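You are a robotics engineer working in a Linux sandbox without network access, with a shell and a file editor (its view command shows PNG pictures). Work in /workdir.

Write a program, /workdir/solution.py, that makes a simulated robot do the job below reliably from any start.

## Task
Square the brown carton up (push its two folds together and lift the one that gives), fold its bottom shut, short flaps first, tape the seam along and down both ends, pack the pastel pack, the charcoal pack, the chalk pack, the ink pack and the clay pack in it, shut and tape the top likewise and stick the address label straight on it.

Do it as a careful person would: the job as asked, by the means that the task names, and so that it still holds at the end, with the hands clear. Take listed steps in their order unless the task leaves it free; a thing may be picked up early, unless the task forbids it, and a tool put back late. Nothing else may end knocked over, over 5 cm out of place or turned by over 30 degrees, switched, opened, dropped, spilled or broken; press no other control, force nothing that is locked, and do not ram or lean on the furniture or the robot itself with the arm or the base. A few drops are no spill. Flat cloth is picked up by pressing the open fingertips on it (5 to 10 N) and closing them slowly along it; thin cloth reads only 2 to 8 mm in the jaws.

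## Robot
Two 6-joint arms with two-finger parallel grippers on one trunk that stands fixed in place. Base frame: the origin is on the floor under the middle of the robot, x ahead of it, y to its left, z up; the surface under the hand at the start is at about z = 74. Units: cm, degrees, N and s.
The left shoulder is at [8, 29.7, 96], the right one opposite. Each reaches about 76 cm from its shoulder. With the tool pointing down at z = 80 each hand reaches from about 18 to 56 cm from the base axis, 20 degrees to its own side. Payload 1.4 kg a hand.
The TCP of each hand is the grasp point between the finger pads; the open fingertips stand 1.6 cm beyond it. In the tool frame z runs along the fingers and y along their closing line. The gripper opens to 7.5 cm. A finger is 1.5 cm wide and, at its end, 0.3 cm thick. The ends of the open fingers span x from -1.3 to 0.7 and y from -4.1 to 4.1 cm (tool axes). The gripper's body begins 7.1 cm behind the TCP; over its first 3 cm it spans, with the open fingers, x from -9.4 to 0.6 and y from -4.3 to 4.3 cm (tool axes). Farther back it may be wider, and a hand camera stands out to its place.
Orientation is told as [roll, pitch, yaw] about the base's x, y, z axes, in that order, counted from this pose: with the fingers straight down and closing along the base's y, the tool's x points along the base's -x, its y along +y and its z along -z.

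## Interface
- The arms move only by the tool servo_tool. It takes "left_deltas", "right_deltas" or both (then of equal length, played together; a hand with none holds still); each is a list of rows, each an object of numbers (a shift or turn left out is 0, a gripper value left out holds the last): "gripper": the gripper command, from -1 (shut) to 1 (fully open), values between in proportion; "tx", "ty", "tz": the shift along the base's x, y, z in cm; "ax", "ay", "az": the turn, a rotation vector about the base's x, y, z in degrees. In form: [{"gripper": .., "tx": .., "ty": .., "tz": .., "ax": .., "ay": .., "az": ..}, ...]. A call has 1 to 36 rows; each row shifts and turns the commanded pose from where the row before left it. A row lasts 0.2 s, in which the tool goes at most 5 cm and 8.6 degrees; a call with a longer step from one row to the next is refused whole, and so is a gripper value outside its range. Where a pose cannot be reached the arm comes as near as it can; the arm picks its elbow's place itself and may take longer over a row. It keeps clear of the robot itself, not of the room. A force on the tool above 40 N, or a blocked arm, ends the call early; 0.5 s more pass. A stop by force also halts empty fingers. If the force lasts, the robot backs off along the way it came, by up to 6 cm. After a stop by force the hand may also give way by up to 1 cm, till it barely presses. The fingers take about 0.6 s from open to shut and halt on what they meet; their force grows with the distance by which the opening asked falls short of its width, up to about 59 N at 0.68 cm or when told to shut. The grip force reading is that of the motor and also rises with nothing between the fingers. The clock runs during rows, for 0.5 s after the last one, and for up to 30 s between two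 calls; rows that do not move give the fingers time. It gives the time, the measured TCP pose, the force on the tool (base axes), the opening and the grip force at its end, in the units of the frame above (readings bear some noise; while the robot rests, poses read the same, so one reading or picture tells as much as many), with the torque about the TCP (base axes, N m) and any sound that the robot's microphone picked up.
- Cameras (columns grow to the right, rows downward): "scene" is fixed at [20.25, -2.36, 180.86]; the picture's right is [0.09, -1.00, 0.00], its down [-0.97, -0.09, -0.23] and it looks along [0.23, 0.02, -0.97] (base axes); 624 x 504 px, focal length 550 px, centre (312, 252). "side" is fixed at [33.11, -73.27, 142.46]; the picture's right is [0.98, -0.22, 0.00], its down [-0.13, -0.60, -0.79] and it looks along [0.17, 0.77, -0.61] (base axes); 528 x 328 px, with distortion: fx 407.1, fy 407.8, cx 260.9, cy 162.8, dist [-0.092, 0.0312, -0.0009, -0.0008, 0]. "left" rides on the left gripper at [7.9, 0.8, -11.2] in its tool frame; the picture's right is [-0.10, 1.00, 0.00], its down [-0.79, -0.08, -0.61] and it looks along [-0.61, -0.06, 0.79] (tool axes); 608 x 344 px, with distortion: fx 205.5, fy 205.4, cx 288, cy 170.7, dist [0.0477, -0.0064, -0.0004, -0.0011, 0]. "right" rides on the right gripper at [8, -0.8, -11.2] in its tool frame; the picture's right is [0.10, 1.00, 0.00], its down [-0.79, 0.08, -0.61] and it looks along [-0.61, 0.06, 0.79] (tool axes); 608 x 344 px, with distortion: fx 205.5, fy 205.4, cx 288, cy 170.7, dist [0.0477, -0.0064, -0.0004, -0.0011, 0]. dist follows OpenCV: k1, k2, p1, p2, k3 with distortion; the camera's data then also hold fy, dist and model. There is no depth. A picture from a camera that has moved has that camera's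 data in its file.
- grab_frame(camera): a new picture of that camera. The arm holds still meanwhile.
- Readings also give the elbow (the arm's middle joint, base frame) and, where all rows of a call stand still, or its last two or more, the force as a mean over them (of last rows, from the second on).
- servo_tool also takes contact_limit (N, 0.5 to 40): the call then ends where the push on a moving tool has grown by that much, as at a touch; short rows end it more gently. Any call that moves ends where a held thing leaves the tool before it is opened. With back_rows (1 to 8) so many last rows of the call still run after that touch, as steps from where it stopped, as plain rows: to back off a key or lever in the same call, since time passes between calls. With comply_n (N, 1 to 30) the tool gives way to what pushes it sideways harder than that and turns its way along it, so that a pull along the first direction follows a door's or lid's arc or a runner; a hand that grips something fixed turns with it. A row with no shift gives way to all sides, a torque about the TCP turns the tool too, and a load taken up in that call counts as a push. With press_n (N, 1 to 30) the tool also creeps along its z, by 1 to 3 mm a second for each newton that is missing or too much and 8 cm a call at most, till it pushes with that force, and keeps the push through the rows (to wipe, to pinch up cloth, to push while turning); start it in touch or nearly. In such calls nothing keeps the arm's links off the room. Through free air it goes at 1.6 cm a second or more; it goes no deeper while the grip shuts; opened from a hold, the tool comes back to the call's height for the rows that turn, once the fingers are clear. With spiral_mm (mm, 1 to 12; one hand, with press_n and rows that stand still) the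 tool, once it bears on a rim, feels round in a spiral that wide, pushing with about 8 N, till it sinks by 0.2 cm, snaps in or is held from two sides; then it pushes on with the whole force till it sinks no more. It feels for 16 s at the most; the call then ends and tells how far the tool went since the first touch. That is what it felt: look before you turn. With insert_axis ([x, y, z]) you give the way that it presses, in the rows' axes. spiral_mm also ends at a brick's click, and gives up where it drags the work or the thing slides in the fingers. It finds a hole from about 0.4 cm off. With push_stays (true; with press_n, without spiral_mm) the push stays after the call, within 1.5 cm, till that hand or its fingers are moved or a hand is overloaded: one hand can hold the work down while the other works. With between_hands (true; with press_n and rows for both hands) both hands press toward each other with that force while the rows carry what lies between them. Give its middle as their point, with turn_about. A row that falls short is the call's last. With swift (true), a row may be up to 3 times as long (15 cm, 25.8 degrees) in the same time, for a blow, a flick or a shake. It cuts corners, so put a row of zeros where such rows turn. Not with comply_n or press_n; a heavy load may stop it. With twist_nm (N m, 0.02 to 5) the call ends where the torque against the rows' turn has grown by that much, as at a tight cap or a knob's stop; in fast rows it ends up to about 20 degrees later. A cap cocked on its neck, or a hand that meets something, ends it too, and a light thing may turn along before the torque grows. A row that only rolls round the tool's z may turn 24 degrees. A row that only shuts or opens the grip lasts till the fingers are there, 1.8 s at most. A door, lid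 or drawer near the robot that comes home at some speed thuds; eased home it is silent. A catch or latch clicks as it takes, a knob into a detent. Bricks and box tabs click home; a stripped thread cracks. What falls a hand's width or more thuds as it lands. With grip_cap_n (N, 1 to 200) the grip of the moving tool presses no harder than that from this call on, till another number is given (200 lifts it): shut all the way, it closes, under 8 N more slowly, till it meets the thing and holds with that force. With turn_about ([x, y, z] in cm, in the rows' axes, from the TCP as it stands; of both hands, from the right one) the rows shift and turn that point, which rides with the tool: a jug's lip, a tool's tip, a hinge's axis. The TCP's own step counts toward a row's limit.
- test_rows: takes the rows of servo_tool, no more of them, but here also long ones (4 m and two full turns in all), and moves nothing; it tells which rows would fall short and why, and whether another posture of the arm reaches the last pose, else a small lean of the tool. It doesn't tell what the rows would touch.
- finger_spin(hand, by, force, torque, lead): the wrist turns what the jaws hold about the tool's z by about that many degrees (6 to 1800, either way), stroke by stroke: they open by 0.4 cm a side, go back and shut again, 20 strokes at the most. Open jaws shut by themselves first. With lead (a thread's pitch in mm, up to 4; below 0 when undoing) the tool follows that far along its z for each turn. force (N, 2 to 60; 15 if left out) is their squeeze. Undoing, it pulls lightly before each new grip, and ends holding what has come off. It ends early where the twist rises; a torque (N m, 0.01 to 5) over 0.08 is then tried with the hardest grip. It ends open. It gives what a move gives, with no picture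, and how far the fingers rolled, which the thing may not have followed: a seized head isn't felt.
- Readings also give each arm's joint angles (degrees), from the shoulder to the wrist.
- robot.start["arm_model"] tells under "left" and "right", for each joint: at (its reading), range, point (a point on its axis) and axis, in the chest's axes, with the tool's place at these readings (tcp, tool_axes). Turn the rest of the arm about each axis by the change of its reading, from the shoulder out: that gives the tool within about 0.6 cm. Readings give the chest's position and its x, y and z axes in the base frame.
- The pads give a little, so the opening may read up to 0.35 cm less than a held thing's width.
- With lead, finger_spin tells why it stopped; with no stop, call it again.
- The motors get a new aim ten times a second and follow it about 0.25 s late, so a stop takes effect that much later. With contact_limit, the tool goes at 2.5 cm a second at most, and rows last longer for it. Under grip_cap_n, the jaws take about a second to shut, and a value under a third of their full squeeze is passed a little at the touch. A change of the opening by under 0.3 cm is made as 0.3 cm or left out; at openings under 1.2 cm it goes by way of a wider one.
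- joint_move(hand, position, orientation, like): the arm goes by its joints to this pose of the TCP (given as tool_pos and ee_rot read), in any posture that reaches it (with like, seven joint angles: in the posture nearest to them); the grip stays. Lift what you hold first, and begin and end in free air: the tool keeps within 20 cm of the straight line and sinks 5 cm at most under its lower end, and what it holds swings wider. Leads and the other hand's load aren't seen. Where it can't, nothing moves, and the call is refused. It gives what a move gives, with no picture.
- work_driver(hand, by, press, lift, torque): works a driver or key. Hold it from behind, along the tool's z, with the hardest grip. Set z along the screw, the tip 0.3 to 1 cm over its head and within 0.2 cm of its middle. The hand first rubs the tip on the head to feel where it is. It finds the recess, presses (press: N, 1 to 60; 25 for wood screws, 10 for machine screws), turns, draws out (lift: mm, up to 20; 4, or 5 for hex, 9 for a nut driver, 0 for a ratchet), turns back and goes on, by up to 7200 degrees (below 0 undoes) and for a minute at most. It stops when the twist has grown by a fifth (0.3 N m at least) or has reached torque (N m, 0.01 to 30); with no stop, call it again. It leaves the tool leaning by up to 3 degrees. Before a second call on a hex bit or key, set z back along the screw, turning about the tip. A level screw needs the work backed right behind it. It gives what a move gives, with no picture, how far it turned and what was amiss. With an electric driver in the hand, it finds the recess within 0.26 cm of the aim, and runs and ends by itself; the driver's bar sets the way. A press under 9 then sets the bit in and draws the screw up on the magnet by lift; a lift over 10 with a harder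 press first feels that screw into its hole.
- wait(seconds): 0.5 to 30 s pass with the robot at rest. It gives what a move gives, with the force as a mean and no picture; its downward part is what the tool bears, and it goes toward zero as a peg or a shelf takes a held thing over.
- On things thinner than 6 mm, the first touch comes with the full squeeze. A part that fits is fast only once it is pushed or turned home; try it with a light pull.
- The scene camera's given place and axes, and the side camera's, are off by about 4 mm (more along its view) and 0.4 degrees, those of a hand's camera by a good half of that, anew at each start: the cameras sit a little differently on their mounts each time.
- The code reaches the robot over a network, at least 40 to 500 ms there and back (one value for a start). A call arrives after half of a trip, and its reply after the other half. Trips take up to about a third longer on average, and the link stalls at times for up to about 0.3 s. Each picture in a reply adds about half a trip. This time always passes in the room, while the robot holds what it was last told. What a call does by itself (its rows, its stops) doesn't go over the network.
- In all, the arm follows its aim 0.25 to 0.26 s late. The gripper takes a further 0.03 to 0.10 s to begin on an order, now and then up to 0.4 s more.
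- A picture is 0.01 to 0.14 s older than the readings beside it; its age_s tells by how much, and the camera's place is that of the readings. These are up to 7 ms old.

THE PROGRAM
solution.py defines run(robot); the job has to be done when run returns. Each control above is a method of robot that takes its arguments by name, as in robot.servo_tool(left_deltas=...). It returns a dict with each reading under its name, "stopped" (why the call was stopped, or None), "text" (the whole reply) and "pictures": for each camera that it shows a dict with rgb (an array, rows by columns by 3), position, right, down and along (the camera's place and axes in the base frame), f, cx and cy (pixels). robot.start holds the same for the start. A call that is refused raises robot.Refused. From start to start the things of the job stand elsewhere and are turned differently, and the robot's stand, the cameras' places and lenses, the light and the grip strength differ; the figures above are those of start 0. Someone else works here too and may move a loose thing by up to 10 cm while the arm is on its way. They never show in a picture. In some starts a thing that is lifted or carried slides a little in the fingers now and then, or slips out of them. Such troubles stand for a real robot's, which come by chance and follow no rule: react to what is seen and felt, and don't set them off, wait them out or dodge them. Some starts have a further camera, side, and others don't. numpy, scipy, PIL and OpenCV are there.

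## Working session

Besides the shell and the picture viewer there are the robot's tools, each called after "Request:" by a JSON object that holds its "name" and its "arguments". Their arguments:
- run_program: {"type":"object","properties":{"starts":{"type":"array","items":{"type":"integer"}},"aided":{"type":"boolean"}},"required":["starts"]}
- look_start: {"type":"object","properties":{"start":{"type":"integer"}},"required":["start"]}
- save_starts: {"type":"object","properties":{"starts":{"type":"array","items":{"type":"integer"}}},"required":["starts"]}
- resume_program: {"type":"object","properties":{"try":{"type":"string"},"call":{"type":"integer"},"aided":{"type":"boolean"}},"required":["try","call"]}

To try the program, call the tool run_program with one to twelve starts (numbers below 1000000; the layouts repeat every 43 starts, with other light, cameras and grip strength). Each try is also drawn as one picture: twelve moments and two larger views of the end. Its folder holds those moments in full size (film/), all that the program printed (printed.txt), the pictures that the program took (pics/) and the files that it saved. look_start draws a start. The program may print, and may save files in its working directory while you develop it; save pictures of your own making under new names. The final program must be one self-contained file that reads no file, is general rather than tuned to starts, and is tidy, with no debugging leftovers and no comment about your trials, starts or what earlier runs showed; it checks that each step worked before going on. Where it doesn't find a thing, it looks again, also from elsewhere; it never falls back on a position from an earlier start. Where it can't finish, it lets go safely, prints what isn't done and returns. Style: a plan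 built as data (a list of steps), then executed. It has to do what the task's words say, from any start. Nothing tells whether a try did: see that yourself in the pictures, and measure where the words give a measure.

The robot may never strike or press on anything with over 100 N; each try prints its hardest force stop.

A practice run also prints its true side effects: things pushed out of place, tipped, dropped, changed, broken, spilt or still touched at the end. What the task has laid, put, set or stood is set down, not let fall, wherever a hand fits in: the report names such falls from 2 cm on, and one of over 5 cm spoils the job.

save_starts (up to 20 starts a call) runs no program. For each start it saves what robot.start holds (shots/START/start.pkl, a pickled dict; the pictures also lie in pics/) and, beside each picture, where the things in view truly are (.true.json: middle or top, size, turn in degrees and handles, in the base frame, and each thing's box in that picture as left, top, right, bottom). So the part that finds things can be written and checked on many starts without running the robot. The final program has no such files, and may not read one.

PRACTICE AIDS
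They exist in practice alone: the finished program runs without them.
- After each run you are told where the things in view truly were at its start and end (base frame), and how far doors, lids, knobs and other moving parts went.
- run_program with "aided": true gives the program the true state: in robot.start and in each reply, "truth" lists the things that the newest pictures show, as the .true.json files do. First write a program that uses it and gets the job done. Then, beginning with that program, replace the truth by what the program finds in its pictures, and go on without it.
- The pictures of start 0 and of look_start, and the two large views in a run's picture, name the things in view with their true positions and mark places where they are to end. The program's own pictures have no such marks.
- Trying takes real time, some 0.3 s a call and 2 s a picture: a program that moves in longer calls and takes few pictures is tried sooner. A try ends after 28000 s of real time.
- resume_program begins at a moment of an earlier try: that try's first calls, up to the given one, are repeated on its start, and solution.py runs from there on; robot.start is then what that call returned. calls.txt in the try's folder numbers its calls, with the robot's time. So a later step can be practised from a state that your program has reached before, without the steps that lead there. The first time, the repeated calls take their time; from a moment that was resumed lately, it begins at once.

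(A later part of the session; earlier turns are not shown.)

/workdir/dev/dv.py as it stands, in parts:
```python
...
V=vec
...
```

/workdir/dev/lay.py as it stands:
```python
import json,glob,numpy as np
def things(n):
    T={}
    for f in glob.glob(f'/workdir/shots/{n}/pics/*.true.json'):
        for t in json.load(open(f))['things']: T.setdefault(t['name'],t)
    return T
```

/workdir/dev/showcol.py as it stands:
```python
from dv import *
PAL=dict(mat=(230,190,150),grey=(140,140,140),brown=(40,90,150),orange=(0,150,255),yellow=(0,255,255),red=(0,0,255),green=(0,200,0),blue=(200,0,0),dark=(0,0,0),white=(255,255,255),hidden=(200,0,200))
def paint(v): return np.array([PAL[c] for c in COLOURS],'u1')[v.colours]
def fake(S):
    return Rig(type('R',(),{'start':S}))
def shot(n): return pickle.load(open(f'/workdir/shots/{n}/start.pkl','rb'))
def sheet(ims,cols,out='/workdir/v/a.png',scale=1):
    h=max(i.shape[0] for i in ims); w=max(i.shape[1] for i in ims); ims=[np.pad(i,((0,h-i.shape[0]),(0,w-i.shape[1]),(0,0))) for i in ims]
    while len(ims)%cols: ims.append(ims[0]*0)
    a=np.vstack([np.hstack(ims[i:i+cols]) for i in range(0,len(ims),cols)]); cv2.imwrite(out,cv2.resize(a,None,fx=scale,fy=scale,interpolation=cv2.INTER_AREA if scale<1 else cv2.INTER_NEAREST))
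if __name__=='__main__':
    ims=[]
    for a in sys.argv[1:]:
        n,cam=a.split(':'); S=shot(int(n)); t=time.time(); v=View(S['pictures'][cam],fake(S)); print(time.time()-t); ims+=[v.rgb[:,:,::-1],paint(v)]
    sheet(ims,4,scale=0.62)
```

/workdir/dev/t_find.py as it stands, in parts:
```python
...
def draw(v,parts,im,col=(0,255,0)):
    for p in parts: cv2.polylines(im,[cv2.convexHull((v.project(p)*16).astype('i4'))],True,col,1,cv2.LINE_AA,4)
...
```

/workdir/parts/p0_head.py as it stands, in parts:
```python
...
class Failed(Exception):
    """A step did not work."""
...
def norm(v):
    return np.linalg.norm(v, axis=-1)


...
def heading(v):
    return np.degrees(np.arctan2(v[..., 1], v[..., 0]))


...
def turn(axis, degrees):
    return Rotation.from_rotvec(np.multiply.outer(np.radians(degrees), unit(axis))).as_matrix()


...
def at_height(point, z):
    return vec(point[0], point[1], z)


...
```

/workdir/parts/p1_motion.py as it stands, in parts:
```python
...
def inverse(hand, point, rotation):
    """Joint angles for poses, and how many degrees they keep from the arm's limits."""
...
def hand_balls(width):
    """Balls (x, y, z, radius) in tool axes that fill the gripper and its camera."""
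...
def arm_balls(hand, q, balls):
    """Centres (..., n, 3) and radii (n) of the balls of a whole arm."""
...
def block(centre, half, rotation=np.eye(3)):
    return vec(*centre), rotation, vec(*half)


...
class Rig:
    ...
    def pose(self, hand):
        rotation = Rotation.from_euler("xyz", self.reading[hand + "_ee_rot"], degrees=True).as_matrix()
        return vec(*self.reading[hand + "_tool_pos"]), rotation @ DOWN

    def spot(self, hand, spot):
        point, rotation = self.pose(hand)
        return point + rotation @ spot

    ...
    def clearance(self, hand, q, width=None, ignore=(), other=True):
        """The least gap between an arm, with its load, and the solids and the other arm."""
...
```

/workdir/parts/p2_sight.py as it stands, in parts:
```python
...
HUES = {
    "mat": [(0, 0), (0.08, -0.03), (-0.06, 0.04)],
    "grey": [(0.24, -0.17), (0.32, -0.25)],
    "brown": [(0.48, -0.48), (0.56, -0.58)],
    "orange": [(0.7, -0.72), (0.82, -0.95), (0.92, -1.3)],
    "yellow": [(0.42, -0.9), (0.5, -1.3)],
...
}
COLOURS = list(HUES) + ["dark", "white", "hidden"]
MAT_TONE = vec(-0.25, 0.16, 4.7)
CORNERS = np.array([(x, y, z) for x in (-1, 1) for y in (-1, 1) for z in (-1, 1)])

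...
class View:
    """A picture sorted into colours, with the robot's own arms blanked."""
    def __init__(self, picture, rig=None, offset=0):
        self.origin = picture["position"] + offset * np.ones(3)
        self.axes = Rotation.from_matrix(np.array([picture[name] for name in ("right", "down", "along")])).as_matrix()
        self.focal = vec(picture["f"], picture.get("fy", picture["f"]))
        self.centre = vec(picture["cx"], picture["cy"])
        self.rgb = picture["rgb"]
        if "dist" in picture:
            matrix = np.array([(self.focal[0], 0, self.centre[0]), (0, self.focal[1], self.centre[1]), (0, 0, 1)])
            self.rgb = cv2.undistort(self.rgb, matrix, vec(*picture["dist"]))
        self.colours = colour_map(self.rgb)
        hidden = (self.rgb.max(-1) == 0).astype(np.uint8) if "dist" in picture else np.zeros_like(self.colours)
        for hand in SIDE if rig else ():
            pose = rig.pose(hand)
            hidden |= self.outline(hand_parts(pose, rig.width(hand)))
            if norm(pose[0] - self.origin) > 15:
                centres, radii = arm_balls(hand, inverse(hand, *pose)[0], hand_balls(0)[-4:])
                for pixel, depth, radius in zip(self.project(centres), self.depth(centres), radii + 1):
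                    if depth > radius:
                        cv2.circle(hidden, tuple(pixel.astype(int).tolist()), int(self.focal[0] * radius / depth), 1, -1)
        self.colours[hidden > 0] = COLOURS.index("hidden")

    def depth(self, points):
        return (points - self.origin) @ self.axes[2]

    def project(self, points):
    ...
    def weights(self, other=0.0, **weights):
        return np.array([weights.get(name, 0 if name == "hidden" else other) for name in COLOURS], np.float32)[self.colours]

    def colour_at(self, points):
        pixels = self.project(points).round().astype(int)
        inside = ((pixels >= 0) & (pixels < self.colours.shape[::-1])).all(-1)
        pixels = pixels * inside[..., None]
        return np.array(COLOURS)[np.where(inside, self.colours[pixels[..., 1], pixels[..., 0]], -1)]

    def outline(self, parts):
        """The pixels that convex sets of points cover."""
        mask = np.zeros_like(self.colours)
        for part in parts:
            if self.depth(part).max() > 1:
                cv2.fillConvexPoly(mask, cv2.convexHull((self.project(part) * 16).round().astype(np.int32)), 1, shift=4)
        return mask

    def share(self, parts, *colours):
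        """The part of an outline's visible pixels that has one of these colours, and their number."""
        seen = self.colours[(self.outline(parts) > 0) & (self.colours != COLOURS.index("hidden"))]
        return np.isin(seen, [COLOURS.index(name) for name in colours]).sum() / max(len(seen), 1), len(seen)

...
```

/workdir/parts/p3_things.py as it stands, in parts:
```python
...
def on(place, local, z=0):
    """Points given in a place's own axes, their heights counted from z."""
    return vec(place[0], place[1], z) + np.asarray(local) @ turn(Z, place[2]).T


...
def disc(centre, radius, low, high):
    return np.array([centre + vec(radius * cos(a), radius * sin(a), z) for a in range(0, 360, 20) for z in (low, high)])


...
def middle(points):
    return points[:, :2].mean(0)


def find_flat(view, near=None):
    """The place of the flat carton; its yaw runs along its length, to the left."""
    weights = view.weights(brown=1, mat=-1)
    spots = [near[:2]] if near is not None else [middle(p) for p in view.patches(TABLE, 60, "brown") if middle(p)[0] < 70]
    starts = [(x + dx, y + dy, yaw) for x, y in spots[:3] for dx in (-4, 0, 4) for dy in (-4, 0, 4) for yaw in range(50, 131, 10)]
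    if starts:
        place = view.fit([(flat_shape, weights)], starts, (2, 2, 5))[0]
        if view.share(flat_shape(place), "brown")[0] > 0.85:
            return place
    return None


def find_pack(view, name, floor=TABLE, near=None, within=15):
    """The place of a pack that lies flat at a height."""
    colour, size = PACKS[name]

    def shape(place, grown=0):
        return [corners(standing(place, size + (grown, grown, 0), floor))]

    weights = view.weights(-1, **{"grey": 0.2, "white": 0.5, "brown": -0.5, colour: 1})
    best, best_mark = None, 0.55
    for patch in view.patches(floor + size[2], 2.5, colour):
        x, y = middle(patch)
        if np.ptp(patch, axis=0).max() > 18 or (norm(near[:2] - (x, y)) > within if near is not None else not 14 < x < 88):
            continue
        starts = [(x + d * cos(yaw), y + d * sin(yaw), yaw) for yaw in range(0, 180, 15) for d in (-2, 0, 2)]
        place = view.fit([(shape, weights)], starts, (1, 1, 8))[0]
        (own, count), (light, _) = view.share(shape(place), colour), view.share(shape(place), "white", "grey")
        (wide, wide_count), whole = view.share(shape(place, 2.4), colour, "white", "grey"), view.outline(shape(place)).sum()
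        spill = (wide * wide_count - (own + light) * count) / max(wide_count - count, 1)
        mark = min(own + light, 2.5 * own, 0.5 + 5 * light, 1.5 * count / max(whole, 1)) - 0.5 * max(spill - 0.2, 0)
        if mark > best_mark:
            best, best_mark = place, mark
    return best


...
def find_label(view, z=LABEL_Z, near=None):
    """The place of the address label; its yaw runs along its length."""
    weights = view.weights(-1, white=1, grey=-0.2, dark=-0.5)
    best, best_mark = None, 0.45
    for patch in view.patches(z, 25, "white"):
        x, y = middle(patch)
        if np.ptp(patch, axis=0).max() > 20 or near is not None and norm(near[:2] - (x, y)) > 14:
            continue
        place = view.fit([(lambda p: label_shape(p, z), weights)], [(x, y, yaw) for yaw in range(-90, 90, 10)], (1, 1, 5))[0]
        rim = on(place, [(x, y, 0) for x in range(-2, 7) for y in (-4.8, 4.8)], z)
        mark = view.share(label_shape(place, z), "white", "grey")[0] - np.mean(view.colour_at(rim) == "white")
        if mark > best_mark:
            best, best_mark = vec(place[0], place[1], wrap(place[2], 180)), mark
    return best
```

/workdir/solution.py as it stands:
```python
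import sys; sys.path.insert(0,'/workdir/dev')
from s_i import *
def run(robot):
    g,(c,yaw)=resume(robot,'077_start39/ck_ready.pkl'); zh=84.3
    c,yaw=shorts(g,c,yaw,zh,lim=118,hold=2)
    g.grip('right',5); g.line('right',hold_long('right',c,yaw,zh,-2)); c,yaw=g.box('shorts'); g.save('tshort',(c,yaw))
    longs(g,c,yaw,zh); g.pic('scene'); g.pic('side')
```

```bash
cd /workdir && python3 - <<'E'
import re
p='parts/p2_sight.py'; s=open(p).read()
s=s.replace('''np.where(inside, self.colours[pixels[..., 1], pixels[..., 0]], -1)]''','''np.where(inside, self.colours[pixels[..., 1], pixels[..., 0]], HIDDEN)]''')
s=s.replace('''COLOURS = list(HUES) + ["dark", "white", "hidden"]
''','''COLOURS = list(HUES) + ["dark", "white", "hidden"]
HIDDEN = COLOURS.index("hidden")
''')
s=s.replace('COLOURS.index("hidden")\n\n    def depth','HIDDEN\n\n    def depth').replace('(self.colours != COLOURS.index("hidden"))','(self.colours != HIDDEN)')
open(p,'w').write(s)
p='parts/p3_things.py'; s=open(p).read()
s=s.replace('''        if np.ptp(patch, axis=0).max() > 18 or (norm(near[:2] - (x, y)) > within if near is not None else not 14 < x < 88):
            continue''','''        if np.ptp(patch, axis=0).max() > 18 or (norm(near[:2] - (x, y)) > within if near is not None else not on_mat(view, (x, y))):
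            continue''')
s=s.replace('''        if np.ptp(patch, axis=0).max() > 20 or near is not None and norm(near[:2] - (x, y)) > 14:''','''        if np.ptp(patch, axis=0).max() > 20 or (norm(near[:2] - (x, y)) > 14 if near is not None else x < 45):''')
s=s.replace('''def find_flat(''','''def on_mat(view, spot):
    """Whether the mat shows on several sides of a spot."""
    rays = np.array([[(r * cos(a), r * sin(a), 0) for r in range(3, 9)] for a in range(0, 360, 20)])
    return (view.colour_at(rays + at_height(spot, TABLE)) == "mat").any(1).mean() > 0.35


def find_flat(''')
open(p,'w').write(s)
E
cd dev && python3 t_find.py 2>&1 | cut -c1-200
```

```text
 0 flat -0.3 -0.5  0.8 past -0.1  0.0  1.3 char 36.1 -60.9 69.0 chal -------------  ink -0.2 -0.3  0.5 clay -0.1 -0.4  1.1 gun ( 36,-36,  -2) labe -0.3 -0.4  0.3 0.8s
 1 flat -0.8 -0.1 -0.3 past -------------  char -------------  chal -0.7  0.2 -0.4 ink -------------  clay -16.9 -51.6 -84.9 gun -------------  labe -0.9  0.2 -0.4 0.7s
 2 flat -1.0  5.1 -0.6 past -------------  char -------------  chal -0.6 -0.6 -0.2 ink -0.1 -1.1 22.6 clay -------------  gun -------------  labe -0.6 -0.5 -0.4 0.6s
 3 flat  0.4 -0.8 -1.6 past  0.9 -0.3  2.5 char 39.8 -65.4 -58.4 chal -------------  ink  1.1 -0.5 -0.1 clay  1.1 -0.2 -0.4 gun -------------  labe  0.9 -1.1 -1.3 0.9s
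 4 flat -1.1  0.2  0.6 past -1.1  0.0  1.0 char 40.7 -57.5 -54.2 chal -1.6  0.3  0.1 ink -1.4  0.5  0.6 clay -1.3  0.4 -0.6 gun -------------  labe -1.2  0.5 -0.0 0.7s
 5 flat  0.5 -0.8 -0.3 past  0.6 -0.2 -0.2 char  0.5 -0.3  1.2 chal -------------  ink  0.9 -0.5 -2.6 clay  0.8 -0.4  1.0 gun -------------  labe  0.9 -0.7 -0.5 0.7s
 6 flat  0.5  0.5  1.7 past -------------  char -------------  chal  0.1  0.8  0.8 ink  0.3  0.8  1.0 clay  0.4  0.6  1.2 gun ( 32,-33,   3) labe  0.3  0.5 -0.0 0.8s
 7 flat -0.4 -4.1 -0.6 past -------------  char -------------  chal  0.3  0.2  0.5 ink  0.3  0.3 -0.1 clay -30.8 -43.3 -65.2 gun -------------  labe -0.3  0.4 -1.0 0.6s
 8 flat  0.2 -0.6 -0.4 past  0.5 -0.6 -1.2 char 49.4 -60.4 -76.5 chal  0.5 -0.3  1.1 ink -------------  clay  0.5 -0.1 -2.6 gun -------------  labe  0.9 -0.5  0.2 0.8s
 9 flat -0.4  0.1  1.4 past -0.1  0.5  6.6 char 51.6 -60.9 45.1 chal -0.6  0.5 -0.0 ink -0.5  0.3  1.2 clay -0.3  0.2  1.4 gun -------------  labe -0.3  0.5  0.5 0.8s
10 flat ( 51,  3,  91) past -0.1 -0.1  1.2 char  0.0  0.3 -1.1 chal  0.3  0.3 -0.9 ink -0.0  0.2 -1.5 clay  0.1  0.3  1.1 gun -------------  labe -0.0  0.2  0.3 1.0s
11 flat  0.4 -0.1  1.4 past -------------  char  0.5  0.6 -0.6 chal -------------  ink  0.1  0.3  2.2 clay  0.4  0.4 -0.5 gun -------------  labe  0.3  0.6  0.1 0.6s
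12 flat ( 45, -2,  88) past  1.3 -0.2  0.4 char  0.8 -0.2 -1.0 chal  1.2 -0.2 -0.8 ink  1.1 -0.1  2.5 clay  1.1 -0.1 -0.2 gun ( 45,-32,  -3) labe  1.1 -0.4  0.1 1.0s
13 flat -0.2  0.7 -0.1 past -0.5  1.0  0.8 char 27.9 -65.2  3.0 chal -0.3  0.8 -0.6 ink -0.2  0.8  0.3 clay -0.1  0.8  2.0 gun ( 33,-31,   2) labe 53.3 23.0 -14.4 0.8s
14 flat -0.2  0.2  0.4 past  0.3  0.5  2.3 char  0.0  0.8  1.0 chal -------------  ink  0.1  0.6 -61.0 clay  0.1  0.4  0.3 gun -------------  labe -0.4  0.5 -0.7 0.7s
15 flat  0.1  0.1  1.9 past -------------  char -0.5  4.0 -0.1 chal -0.2  0.5  1.0 ink -1.1  0.2 -72.7 clay  0.1  0.3  0.3 gun -------------  labe  0.3  0.3  0.9 0.8s
16 flat -0.6  0.7  0.1 past -0.9  0.4  0.9 char 38.4 -56.6 -86.8 chal -0.7  0.5  0.1 ink -0.9  0.3  1.4 clay -0.9  0.4  2.6 gun -------------  labe -0.8  0.6  0.2 1.0s
17 flat -0.2  0.3  1.6 past -------------  char -0.6  0.0 -4.5 chal -0.2  0.3 -2.0 ink -0.2  0.4 -4.2 clay -0.2  0.4  0.9 gun -------------  labe -0.4  0.4  0.5 1.1s
18 flat -0.9 -0.7 -0.3 past -0.6 -0.0  1.1 char 43.0 -59.4 81.7 chal -------------  ink -------------  clay -0.4 -0.3 -1.6 gun -------------  labe -1.1 -0.0 -0.8 0.6s
19 flat -0.0 -0.6  0.8 past  0.1 -0.5 -0.1 char -0.5 -0.4  2.3 chal -0.1  0.0  1.4 ink -------------  clay -------------  gun -------------  labe -0.3  0.1  0.3 0.7s
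20 flat ( 51,  3,  92) past -0.6  0.6 -1.5 char -0.4  1.3  0.8 chal -0.5  0.9 -0.2 ink -0.7  0.7 26.7 clay -0.3  1.0 -0.3 gun -0.5  1.0  0.0 labe -0.5  0.8  0.4 0.8s
21 flat -0.4 -0.6  1.1 past -------------  char -0.0  0.2  0.3 chal -0.1 -0.5  1.7 ink -0.2  0.1 -1.0 clay  0.0 -0.1 -2.0 gun -------------  labe  0.2 -0.6 -0.2 0.8s
22 flat  0.1  0.4 -0.9 past  0.4  1.1 -0.9 char  0.8  0.8 -3.7 chal  0.5  0.8 -1.0 ink  0.7  0.9 -0.6 clay  0.5  0.4 -1.2 gun -0.0  0.4 -1.2 labe  0.3 -0.0 -0.7 0.8s
23 flat  0.5  0.4  1.1 past  0.8  0.9  0.9 char -------------  chal  0.6  0.5  1.5 ink  0.6  0.6 -0.7 clay  0.7  0.6  0.2 gun -------------  labe  0.4  0.4  0.6 0.9s
24 flat  0.2  0.6 -0.4 past -0.1  0.7  2.7 char 24.5 -58.1  1.6 chal  0.2  0.6  1.7 ink  0.2  0.4  2.4 clay  0.0  0.6  0.0 gun ( 29,-22,  -1) labe -0.1  0.5 -0.2 1.0s
25 flat -------------  past  0.7 -0.3  1.2 char 41.2 -59.6 17.3 chal  0.6 -0.3  2.1 ink  0.4 -0.4  1.3 clay  0.6 -0.1  1.9 gun -------------  labe  0.8 -0.3 -0.7 1.1s
26 flat  0.7  0.2 -0.3 past  0.8  0.6 -2.6 char  0.7  0.7 -0.3 chal  1.0  0.4  0.7 ink  1.0  0.2 -0.0 clay  1.0  0.2  0.6 gun  0.5  0.0 -0.1 labe  0.6 -0.1 -0.5 0.8s
27 flat  0.3 -0.6 -0.2 past  0.5 -0.4 -0.7 char  0.3  0.2 -0.5 chal  0.3 -0.2 -2.8 ink -------------  clay -13.4 -65.6 34.9 gun -------------  labe  0.1  0.1 -0.5 0.6s
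28 flat  0.3 -0.7  0.8 past  0.4 -0.7  1.2 char 10.9 -7.2 -37.3 chal  0.2 -0.5  1.3 ink  0.1 -0.7  0.7 clay  0.3 -0.5 -1.0 gun ( 45,-34,  14) labe  0.3 -0.7  0.3 1.0s
29 flat -0.4  0.4  1.3 past -0.5  0.3 -1.0 char 28.0 -60.0 16.8 chal -0.5  0.8  2.6 ink -------------  clay -0.5  0.8  1.7 gun -------------  labe -0.1  0.9  0.5 0.9s
30 flat  0.2  0.4  0.9 past  0.5  0.4 -0.3 char  0.3  1.0 -1.7 chal  0.4  0.7 -1.1 ink -------------  clay  0.6  0.7 -0.1 gun -------------  labe  0.4  0.4  0.3 1.0s
31 flat  0.6  0.2  1.9 past -------------  char -------------  chal  0.4  0.5 -0.6 ink -------------  clay  0.4  0.5  0.2 gun -------------  labe  0.4  0.4  0.5 0.7s
32 flat  0.1  0.2  1.2 past  0.2  0.5  0.2 char 41.4 -55.1 69.4 chal  0.0  0.3  0.9 ink -------------  clay -0.1  0.2 -0.2 gun -------------  labe  0.2  0.2 -0.2 0.9s
33 flat -0.1 -0.5  0.4 past  0.2 -0.5 -1.1 char 41.5 -45.3 24.2 chal  0.0 -0.4  0.0 ink -------------  clay  0.0 -0.5  0.5 gun  0.1 -1.8  6.0 labe -0.1 -0.4  0.1 1.0s
34 flat -0.3  0.2  0.1 past -0.0  0.6  0.4 char -0.2  1.0  2.4 chal -0.3  0.8 -0.7 ink -0.3  0.5 -0.5 clay -0.4  0.8  2.8 gun -------------  labe -0.3  1.0  0.6 0.8s
35 flat  0.2  0.4 -0.5 past -------------  char 39.2 -57.8 -86.1 chal  0.9  0.5 -0.6 ink -------------  clay  0.5  0.5 -1.8 gun -------------  labe -0.0  0.7 -1.3 0.7s
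36 flat -0.1 -0.4 -0.3 past  0.0  0.4  0.3 char  0.2  0.5  1.3 chal  1.3 -1.6 75.1 ink -------------  clay  0.4  0.1 -0.4 gun -------------  labe -0.1 -0.1 -0.8 1.0s
37 flat -0.0  0.6  1.9 past -0.2  1.0  1.4 char 40.9 -62.4 -1.2 chal  0.0  0.9  1.1 ink -------------  clay -0.3  1.2 -1.1 gun  0.2  0.4  0.8 labe  0.1  0.9 -0.0 0.8s
38 flat -0.2 -0.9  0.5 past -0.7 -0.5 -1.5 char -0.4 -0.6  0.6 chal -0.4 -0.7  0.9 ink -0.5 -1.0 -4.0 clay -0.4 -0.8 -0.1 gun -------------  labe -0.1 -0.6 -0.1 0.9s
39 flat -0.2 -0.2  0.9 past -------------  char -------------  chal  0.2  0.3 -2.2 ink  0.3  0.4  2.7 clay  0.4  0.1  2.3 gun ( 33,-35,  13) labe  0.2 -0.1 -0.0 0.9s
```

```bash
cd /workdir/runs && ls | wc -l; for d in 025_* 021_* 028_*; do echo $d $(stat -c '%y' $d/solution.py | cut -c12-19) $(stat -c '%y' $d/printed.txt | cut -c12-19) $(stat -c '%w' $d | cut -c12-19) $(tail -1 $d/calls.txt | cut -c1-60); done; ls 078_start39; ls | grep -v start39 | tr '\n' ' '
```

```text
87
025_start16 05:43:01 05:43:20 05:43:01 8 15.6 s servo_tool
025_start33 05:43:01 05:44:33 05:43:01 43 62.5 s grab_frame
025_start39 05:42:58 05:44:10 05:42:58 42 45.7 s grab_frame
021_start4 05:28:31 05:29:09 05:28:31 52 89.9 s grab_frame
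028_start39 05:50:59 05:52:06 05:50:59 40 68.7 s grab_frame
calls.txt
ck_chalk.pkl
ck_charcoal.pkl
ck_pastel.pkl
film
film.png
p01_pastel_left.pkl
p01_pastel_left.png
p02_pastel_left.pkl
p02_pastel_left.png
p03_pastel_scene.pkl
p03_pastel_scene.png
p04_charcoal_left.pkl
p04_charcoal_left.png
p05_charcoal_left.pkl
p05_charcoal_left.png
p06_charcoal_scene.pkl
p06_charcoal_scene.png
p07_chalk_left.pkl
p07_chalk_left.png
p08_chalk_left.pkl
p08_chalk_left.png
p09_chalk_scene.pkl
p09_chalk_scene.png
pics
printed.txt
solution.py
003_start4 004_start4 005_start4 006_start4 006_start47 007_start47 015_start33 015_start4 016_start33 017_start16 017_start33 017_start4 018_start16 018_start33 018_start4 019_start4 020_start4 021_start4 022_start33 023_start16 024_start16 024_start33 025_start16 025_start33 027_start33 
```

```bash
cd /workdir/dev && cat > t_mat.py <<'E'
from showcol import *
from t_find import draw
def mat_shape(p): return [on(p,[(x,y,0) for x in (0,42) for y in (0,-p[3])],TABLE)]
ims=[]
for n in range(40):
    S=shot(n); v=View(S['pictures']['scene'],fake(S)); im=v.rgb[:,:,::-1].copy()
    W=v.weights(mat=1,grey=-1,white=-1,dark=-0.3)
    p,sc=v.fit([(mat_shape,W)],[(x,y,a,82) for x in (18,25,32) for y in (40,45,50) for a in (-6,0,6)],(3,3,3,3))
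    print(n,p.round(1),end=' | ' if n%3<2 else '\n'); draw(v,mat_shape(p),im); ims.append(im)
sheet(ims[:12],4,scale=0.6)
E
python3 t_mat.py
cat > t_park.py <<'E'
from showcol import *
S=shot(0); g=fake(S); v=View(S['pictures']['scene']); o=v.origin
for h in SIDE:
    out=[]
    for x in range(6,26,3):
      for y in range(-10,70,4):
        for z in (93,96,99):
          for yaw in range(-180,180,30):
            P=(V(x,y*SIDE[h],z),turn(Z,yaw)@DOWN); q,m=inverse(h,*P)
            if m<6: continue
            c,r=arm_balls(h,q,hand_balls(0))
            if h=='left' and (c[:,1]+r).max()>39: continue
            if g.clearance(h,q,0,other=False)<3: continue
            k=(o[2]-74)/(o[2]-c[:,2]); front=(o[0]+(c[:,0]+r-o[0])*k).max()
            out.append((round(front,1),x,y,z,yaw,q.round()))
    print(h,*sorted(out,key=lambda a:a[0])[:6],sep='\n')
E
python3 t_park.py
```

```text
0 [30.  41.8  1.4 79.8] | 1 [27.8 43.4 -0.3 79.9] | 2 [28.7 40.6  4.9 80.2]
3 [18.6 44.8 -0.5 82.4] | 4 [21.8 47.1  0.2 83.4] | 5 [24.3 44.8 -4.5 82. ]
6 [22.5 30.6 22.4 80.1] | 7 [27.  44.4 -3.9 78.8] | 8 [17.5 42.4  4.3 82.6]
9 [31.  44.2 -0.9 80.5] | 10 [37.1 48.2  0.2 79.9] | 11 [29.2 46.7  5.2 80.9]
12 [39.3 43.8 -2.1 80.3] | 13 [28.1 45.4 -3.4 80.6] | 14 [22.6 43.5 -0.2 79.6]
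15 [24.7 44.1 -1.3 80.1] | 16 [38.1 45.4 -4.5 80. ] | 17 [30.8 44.2 -1.8 79.3]
18 [17.9 52.6 -0.2 79.2] | 19 [27.5 43.8 -3.6 78.5] | 20 [36.1 49.6 -1.4 80.1]
21 [26.9 52.1  3.9 82.2] | 22 [19.  44.  -1.  80.2] | 23 [32.2 43.7 -0.3 79.9]
24 [25.2 53.5 -0.3 79.4] | 25 [22.5 41.5  8.  81.7] | 26 [ 47.5  47.2 -10.5  80.7]
27 [18.3 45.7  0.1 82.5] | 28 [39.2 42.8 -1.1 79.9] | 29 [31.5 43.5  0.6 79.8]
30 [22.9 45.8 -0.1 82.3] | 31 [30.6 37.4 12.6 74.7] | 32 [22.7 45.8  0.7 82.8]
33 [23.  50.7  0.4 83.1] | 34 [17.7 51.   0.1 81.9] | 35 [18.4 43.8 -0.2 79.6]
36 [18.2 43.4 -0.3 80.2] | 37 [ 9.9 33.3 26.  87.2] | 38 [28.7 43.2 -3.7 79.8]
39 [36.5 47.2 -8.1 80.7] | left
(np.float64(7.0), 6, -6, 96, -90, array([90., 30., 71., 79., 90.,  0.]))
(np.float64(10.8), 9, -2, 99, -90, array([85., 21., 77., 82., 90., -5.]))
(np.float64(10.8), 9, 2, 99, -90, array([85., 12., 89., 79., 90., -5.]))
(np.float64(10.8), 9, 6, 99, -90, array([84.,  3., 99., 78., 90., -6.]))
(np.float64(10.8), 9, 10, 99, -90, array([ 83.,  -6., 108.,  78.,  90.,  -7.]))
(np.float64(11.2), 9, -6, 96, -90, array([86., 30., 71., 79., 90., -4.]))
right
(np.float64(6.4), 6, 14, 99, 90, array([ 90., -15., 115.,  80.,  90.,   0.]))
(np.float64(6.4), 6, 46, 99, -90, array([-90., -15., 115.,  80.,  90.,  -0.]))
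(np.float64(6.4), 6, 50, 99, -90, array([-90.,  -6., 108.,  78.,  90.,  -0.]))
(np.float64(6.4), 6, 54, 99, -90, array([-90.,   3., 100.,  78.,  90.,  -0.]))
(np.float64(6.4), 6, 58, 99, -90, array([-90.,  11.,  90.,  79.,  90.,  -0.]))
(np.float64(6.4), 6, 62, 99, -90, array([-90.,  21.,  78.,  82.,  90.,  -0.]))
```

View /workdir/v/a.png

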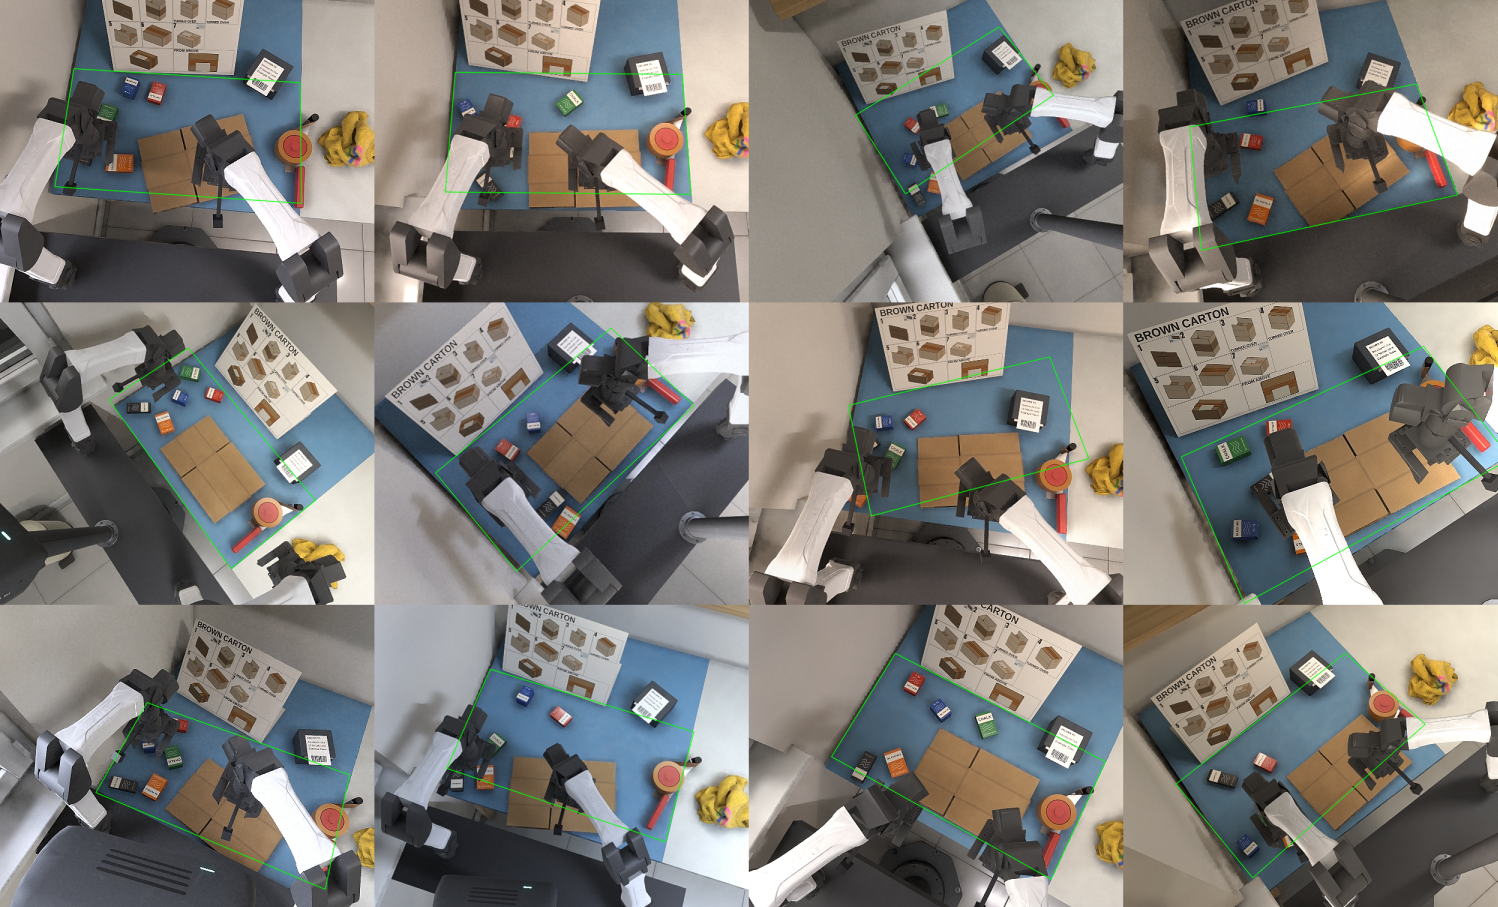

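```bash
cd /workdir && cat >> parts/p3_things.py <<'E'


def find_room(view):
    """The table's front edge, and solids for the wall, the board and the cloth."""
    patches = view.patches(TABLE, 40, "mat")
    if not patches:
        raise Failed("the table is not in view")
    mat = np.vstack([patch for patch in patches if abs(middle(patch)[1] - 5) < 50 and 15 < middle(patch)[0] < 95])
    front, left = np.percentile(mat[:, 0], 0.3), np.percentile(mat[:, 1], 99.8)
    lines = np.arange(0, 31, 3)
    ends = np.array([np.max(mat[abs(mat[:, 1] - y) < 1, 0], initial=55) for y in lines])
    slope = np.median([(ends[j] - ends[i]) / (lines[j] - lines[i]) for j in range(len(lines)) for i in range(j)])
    board = (np.median(ends - slope * lines), 0, -np.degrees(np.arctan(np.clip(slope, -0.3, 0.3))))
    solids = {"wall": block((50, max(left, 40) + 6, 110), (90, 5, 60)),
              "board": block(on(board, (5, 12, 95)), (5, 32, 21), turn(Z, board[2]))}
    cloth = [patch for patch in view.patches(TABLE + 2, 25, "yellow") if middle(patch)[1] < -30]
    low, high = np.percentile(cloth[0], (0.5, 99.5), axis=0) if cloth else (vec(35, -70, 76), vec(65, -42, 76))
    solids["cloth"] = block((low + high) / 2, (high - low) / 2 + (0, 0, 3))
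    return front, solids


def fingertips(pose, shift):
    ends = [(x, y * half, z) for z, wide, half in ((1.6, 1.1, 0.3), (-4.4, 6.5, 2.0)) for x in (0.7, -wide) for y in (-1, 1)]
    return [pose[0] + vec(*shift, 0) + np.array(ends) @ pose[1].T]


def find_fingertips(view, pose):
    """How far from their reading the picture shows shut fingertips."""
    near = view.outline([disc(pose[0] + 1.6 * pose[1][:, 2], 4, 0, 0)])
    weights = view.weights(-1, dark=1, grey=1) * near
    starts = [(x, y) for x in range(-2, 3) for y in range(-2, 3)]
    shift = view.fit([(lambda s: fingertips(pose, s), weights)], starts, (0.5, 0.5))[0]
    return vec(*shift, 0) if norm(shift) < 2.6 and view.share(fingertips(pose, shift), "dark", "grey")[0] > 0.8 else None
E
cat > dev/t_room.py <<'E'
from showcol import *
from t_find import draw
ims=[]
for n in range(40):
    S=shot(n); v=View(S['pictures']['scene'],fake(S)); im=v.rgb[:,:,::-1].copy()
    f,so=find_room(v); b=so['board']
    print(n,'cam',v.origin.round(),'front %.1f wall %.1f board %.0f/%.0f'%(f,so['wall'][0][1]-5,b[0][0]-5,heading(b[1][:,0])),'cloth',so['cloth'][0][:2].round(),so['cloth'][2][:2].round(),'side' in S['pictures'])
E
cd dev && python3 t_room.py
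```

```text
0 cam [ 20.  -2. 181.] front 27.6 wall 43.3 board 73/3 cloth [ 54. -52.] [9. 9.] True
1 cam [ 18.   5. 183.] front 22.1 wall 43.9 board 68/-8 cloth [ 48. -50.] [9. 7.] True
2 cam [ 21.  30. 183.] front 17.2 wall 43.1 board 67/-11 cloth [ 44. -53.] [ 9. 10.] True
3 cam [  6.  14. 178.] front 17.9 wall 43.0 board 71/13 cloth [ 46. -53.] [8. 9.] True
4 cam [ 20. -12. 183.] front 21.9 wall 43.6 board 68/0 cloth [ 53. -50.] [5. 8.] True
5 cam [ 23.  25. 176.] front 18.3 wall 43.9 board 65/0 cloth [ 46. -55.] [8. 9.] True
6 cam [ 25.   8. 175.] front 23.0 wall 44.5 board 74/17 cloth [ 50. -48.] [9. 6.] True
7 cam [ 16.  33. 173.] front 22.8 wall 44.0 board 70/-10 cloth [ 52. -52.] [6. 6.] True
8 cam [  1.  -3. 180.] front 18.3 wall 42.7 board 65/-9 cloth [ 42. -47.] [6. 4.] True
9 cam [  5.  -7. 217.] front 22.4 wall 44.0 board 72/-3 cloth [ 49. -52.] [9. 9.] True
10 cam [ 36.   8. 181.] front 33.1 wall 48.9 board 79/-0 cloth [ 57. -42.] [6. 5.] True
11 cam [  7.  41. 210.] front 22.7 wall 49.5 board 75/6 cloth [ 50. -47.] [ 9. 10.] True
12 cam [ 36.  17. 184.] front 33.9 wall 43.8 board 107/17 cloth [ 60. -53.] [ 9. 10.] True
13 cam [ 64.  -3. 178.] front 23.4 wall 44.6 board 69/-0 cloth [ 48. -51.] [7. 9.] True
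14 cam [ -3.  33. 210.] front 22.0 wall 44.4 board 69/-0 cloth [ 49. -52.] [9. 9.] True
15 cam [ 24.  21. 180.] front 22.6 wall 44.5 board 69/0 cloth [ 50. -48.] [9. 6.] True
16 cam [ 32. -14. 178.] front 32.7 wall 43.6 board 78/0 cloth [ 50. -56.] [15. 14.] True
17 cam [ 27.  25. 184.] front 22.6 wall 44.2 board 71/-6 cloth [ 49. -52.] [ 9. 10.] True
18 cam [ 19.  27. 182.] front 17.3 wall 52.8 board 95/-3 cloth [ 41. -35.] [6. 3.] True
19 cam [ 18.  31. 178.] front 22.6 wall 43.7 board 69/0 cloth [ 49. -53.] [ 9. 10.] True
20 cam [ 44.  31. 182.] front 32.3 wall 49.8 board 81/-17 cloth [ 59. -47.] [ 9. 10.] True
21 cam [ 25.  34. 183.] front 22.4 wall 54.2 board 72/5 cloth [ 49. -44.] [ 9. 10.] True
22 cam [ 20. -30. 174.] front 18.2 wall 44.3 board 65/-0 cloth [ 50. -56.] [15. 14.] True
23 cam [ 30.   8. 184.] front 23.5 wall 44.1 board 74/11 cloth [ 50. -52.] [ 9. 10.] True
24 cam [ 44.   8. 182.] front 18.2 wall 54.0 board 98/-0 cloth [ 45. -42.] [ 9. 10.] True
25 cam [ 25.   3. 185.] front 23.2 wall 43.5 board 69/13 cloth [ 50. -54.] [ 9. 10.] True
26 cam [ 31. -14. 178.] front 33.7 wall 43.9 board 84/-10 cloth [ 58. -48.] [6. 5.] True
27 cam [ 16.  15. 180.] front 18.1 wall 43.2 board 67/8 cloth [ 45. -50.] [9. 8.] True
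28 cam [ 33.   4. 184.] front 33.3 wall 42.9 board 80/-1 cloth [ 60. -50.] [9. 7.] True
29 cam [ 30.  11. 180.] front 22.3 wall 44.3 board 73/-6 cloth [ 50. -51.] [9. 8.] True
30 cam [  2. -15. 210.] front 22.7 wall 44.2 board 70/-0 cloth [ 50. -56.] [15. 14.] True
31 cam [ 30.  17. 185.] front 28.4 wall 44.2 board 78/5 cloth [ 55. -49.] [9. 7.] True
32 cam [ 10. -22. 178.] front 22.8 wall 43.5 board 68/-2 cloth [ 50. -56.] [15. 14.] True
33 cam [ 26. -14. 179.] front 23.0 wall 47.5 board 72/4 cloth [ 50. -56.] [15. 14.] True
34 cam [ 12.   2. 178.] front 17.6 wall 49.2 board 65/-9 cloth [ 41. -40.] [6. 4.] True
35 cam [ 13.  10. 180.] front 18.1 wall 44.4 board 64/-0 cloth [ 43. -44.] [5. 3.] True
36 cam [ 17.  -3. 179.] front 17.9 wall 43.7 board 64/-0 cloth [ 43. -48.] [8. 5.] True
37 cam [ 25. -17. 182.] front 15.7 wall 44.9 board 63/12 cloth [ 50. -56.] [15. 14.] True
38 cam [ 61.   2. 184.] front 23.3 wall 43.0 board 69/-2 cloth [ 50. -54.] [ 9. 10.] True
39 cam [ 27.   6. 185.] front 22.6 wall 44.3 board 74/-12 cloth [ 49. -53.] [ 9. 10.] True
```

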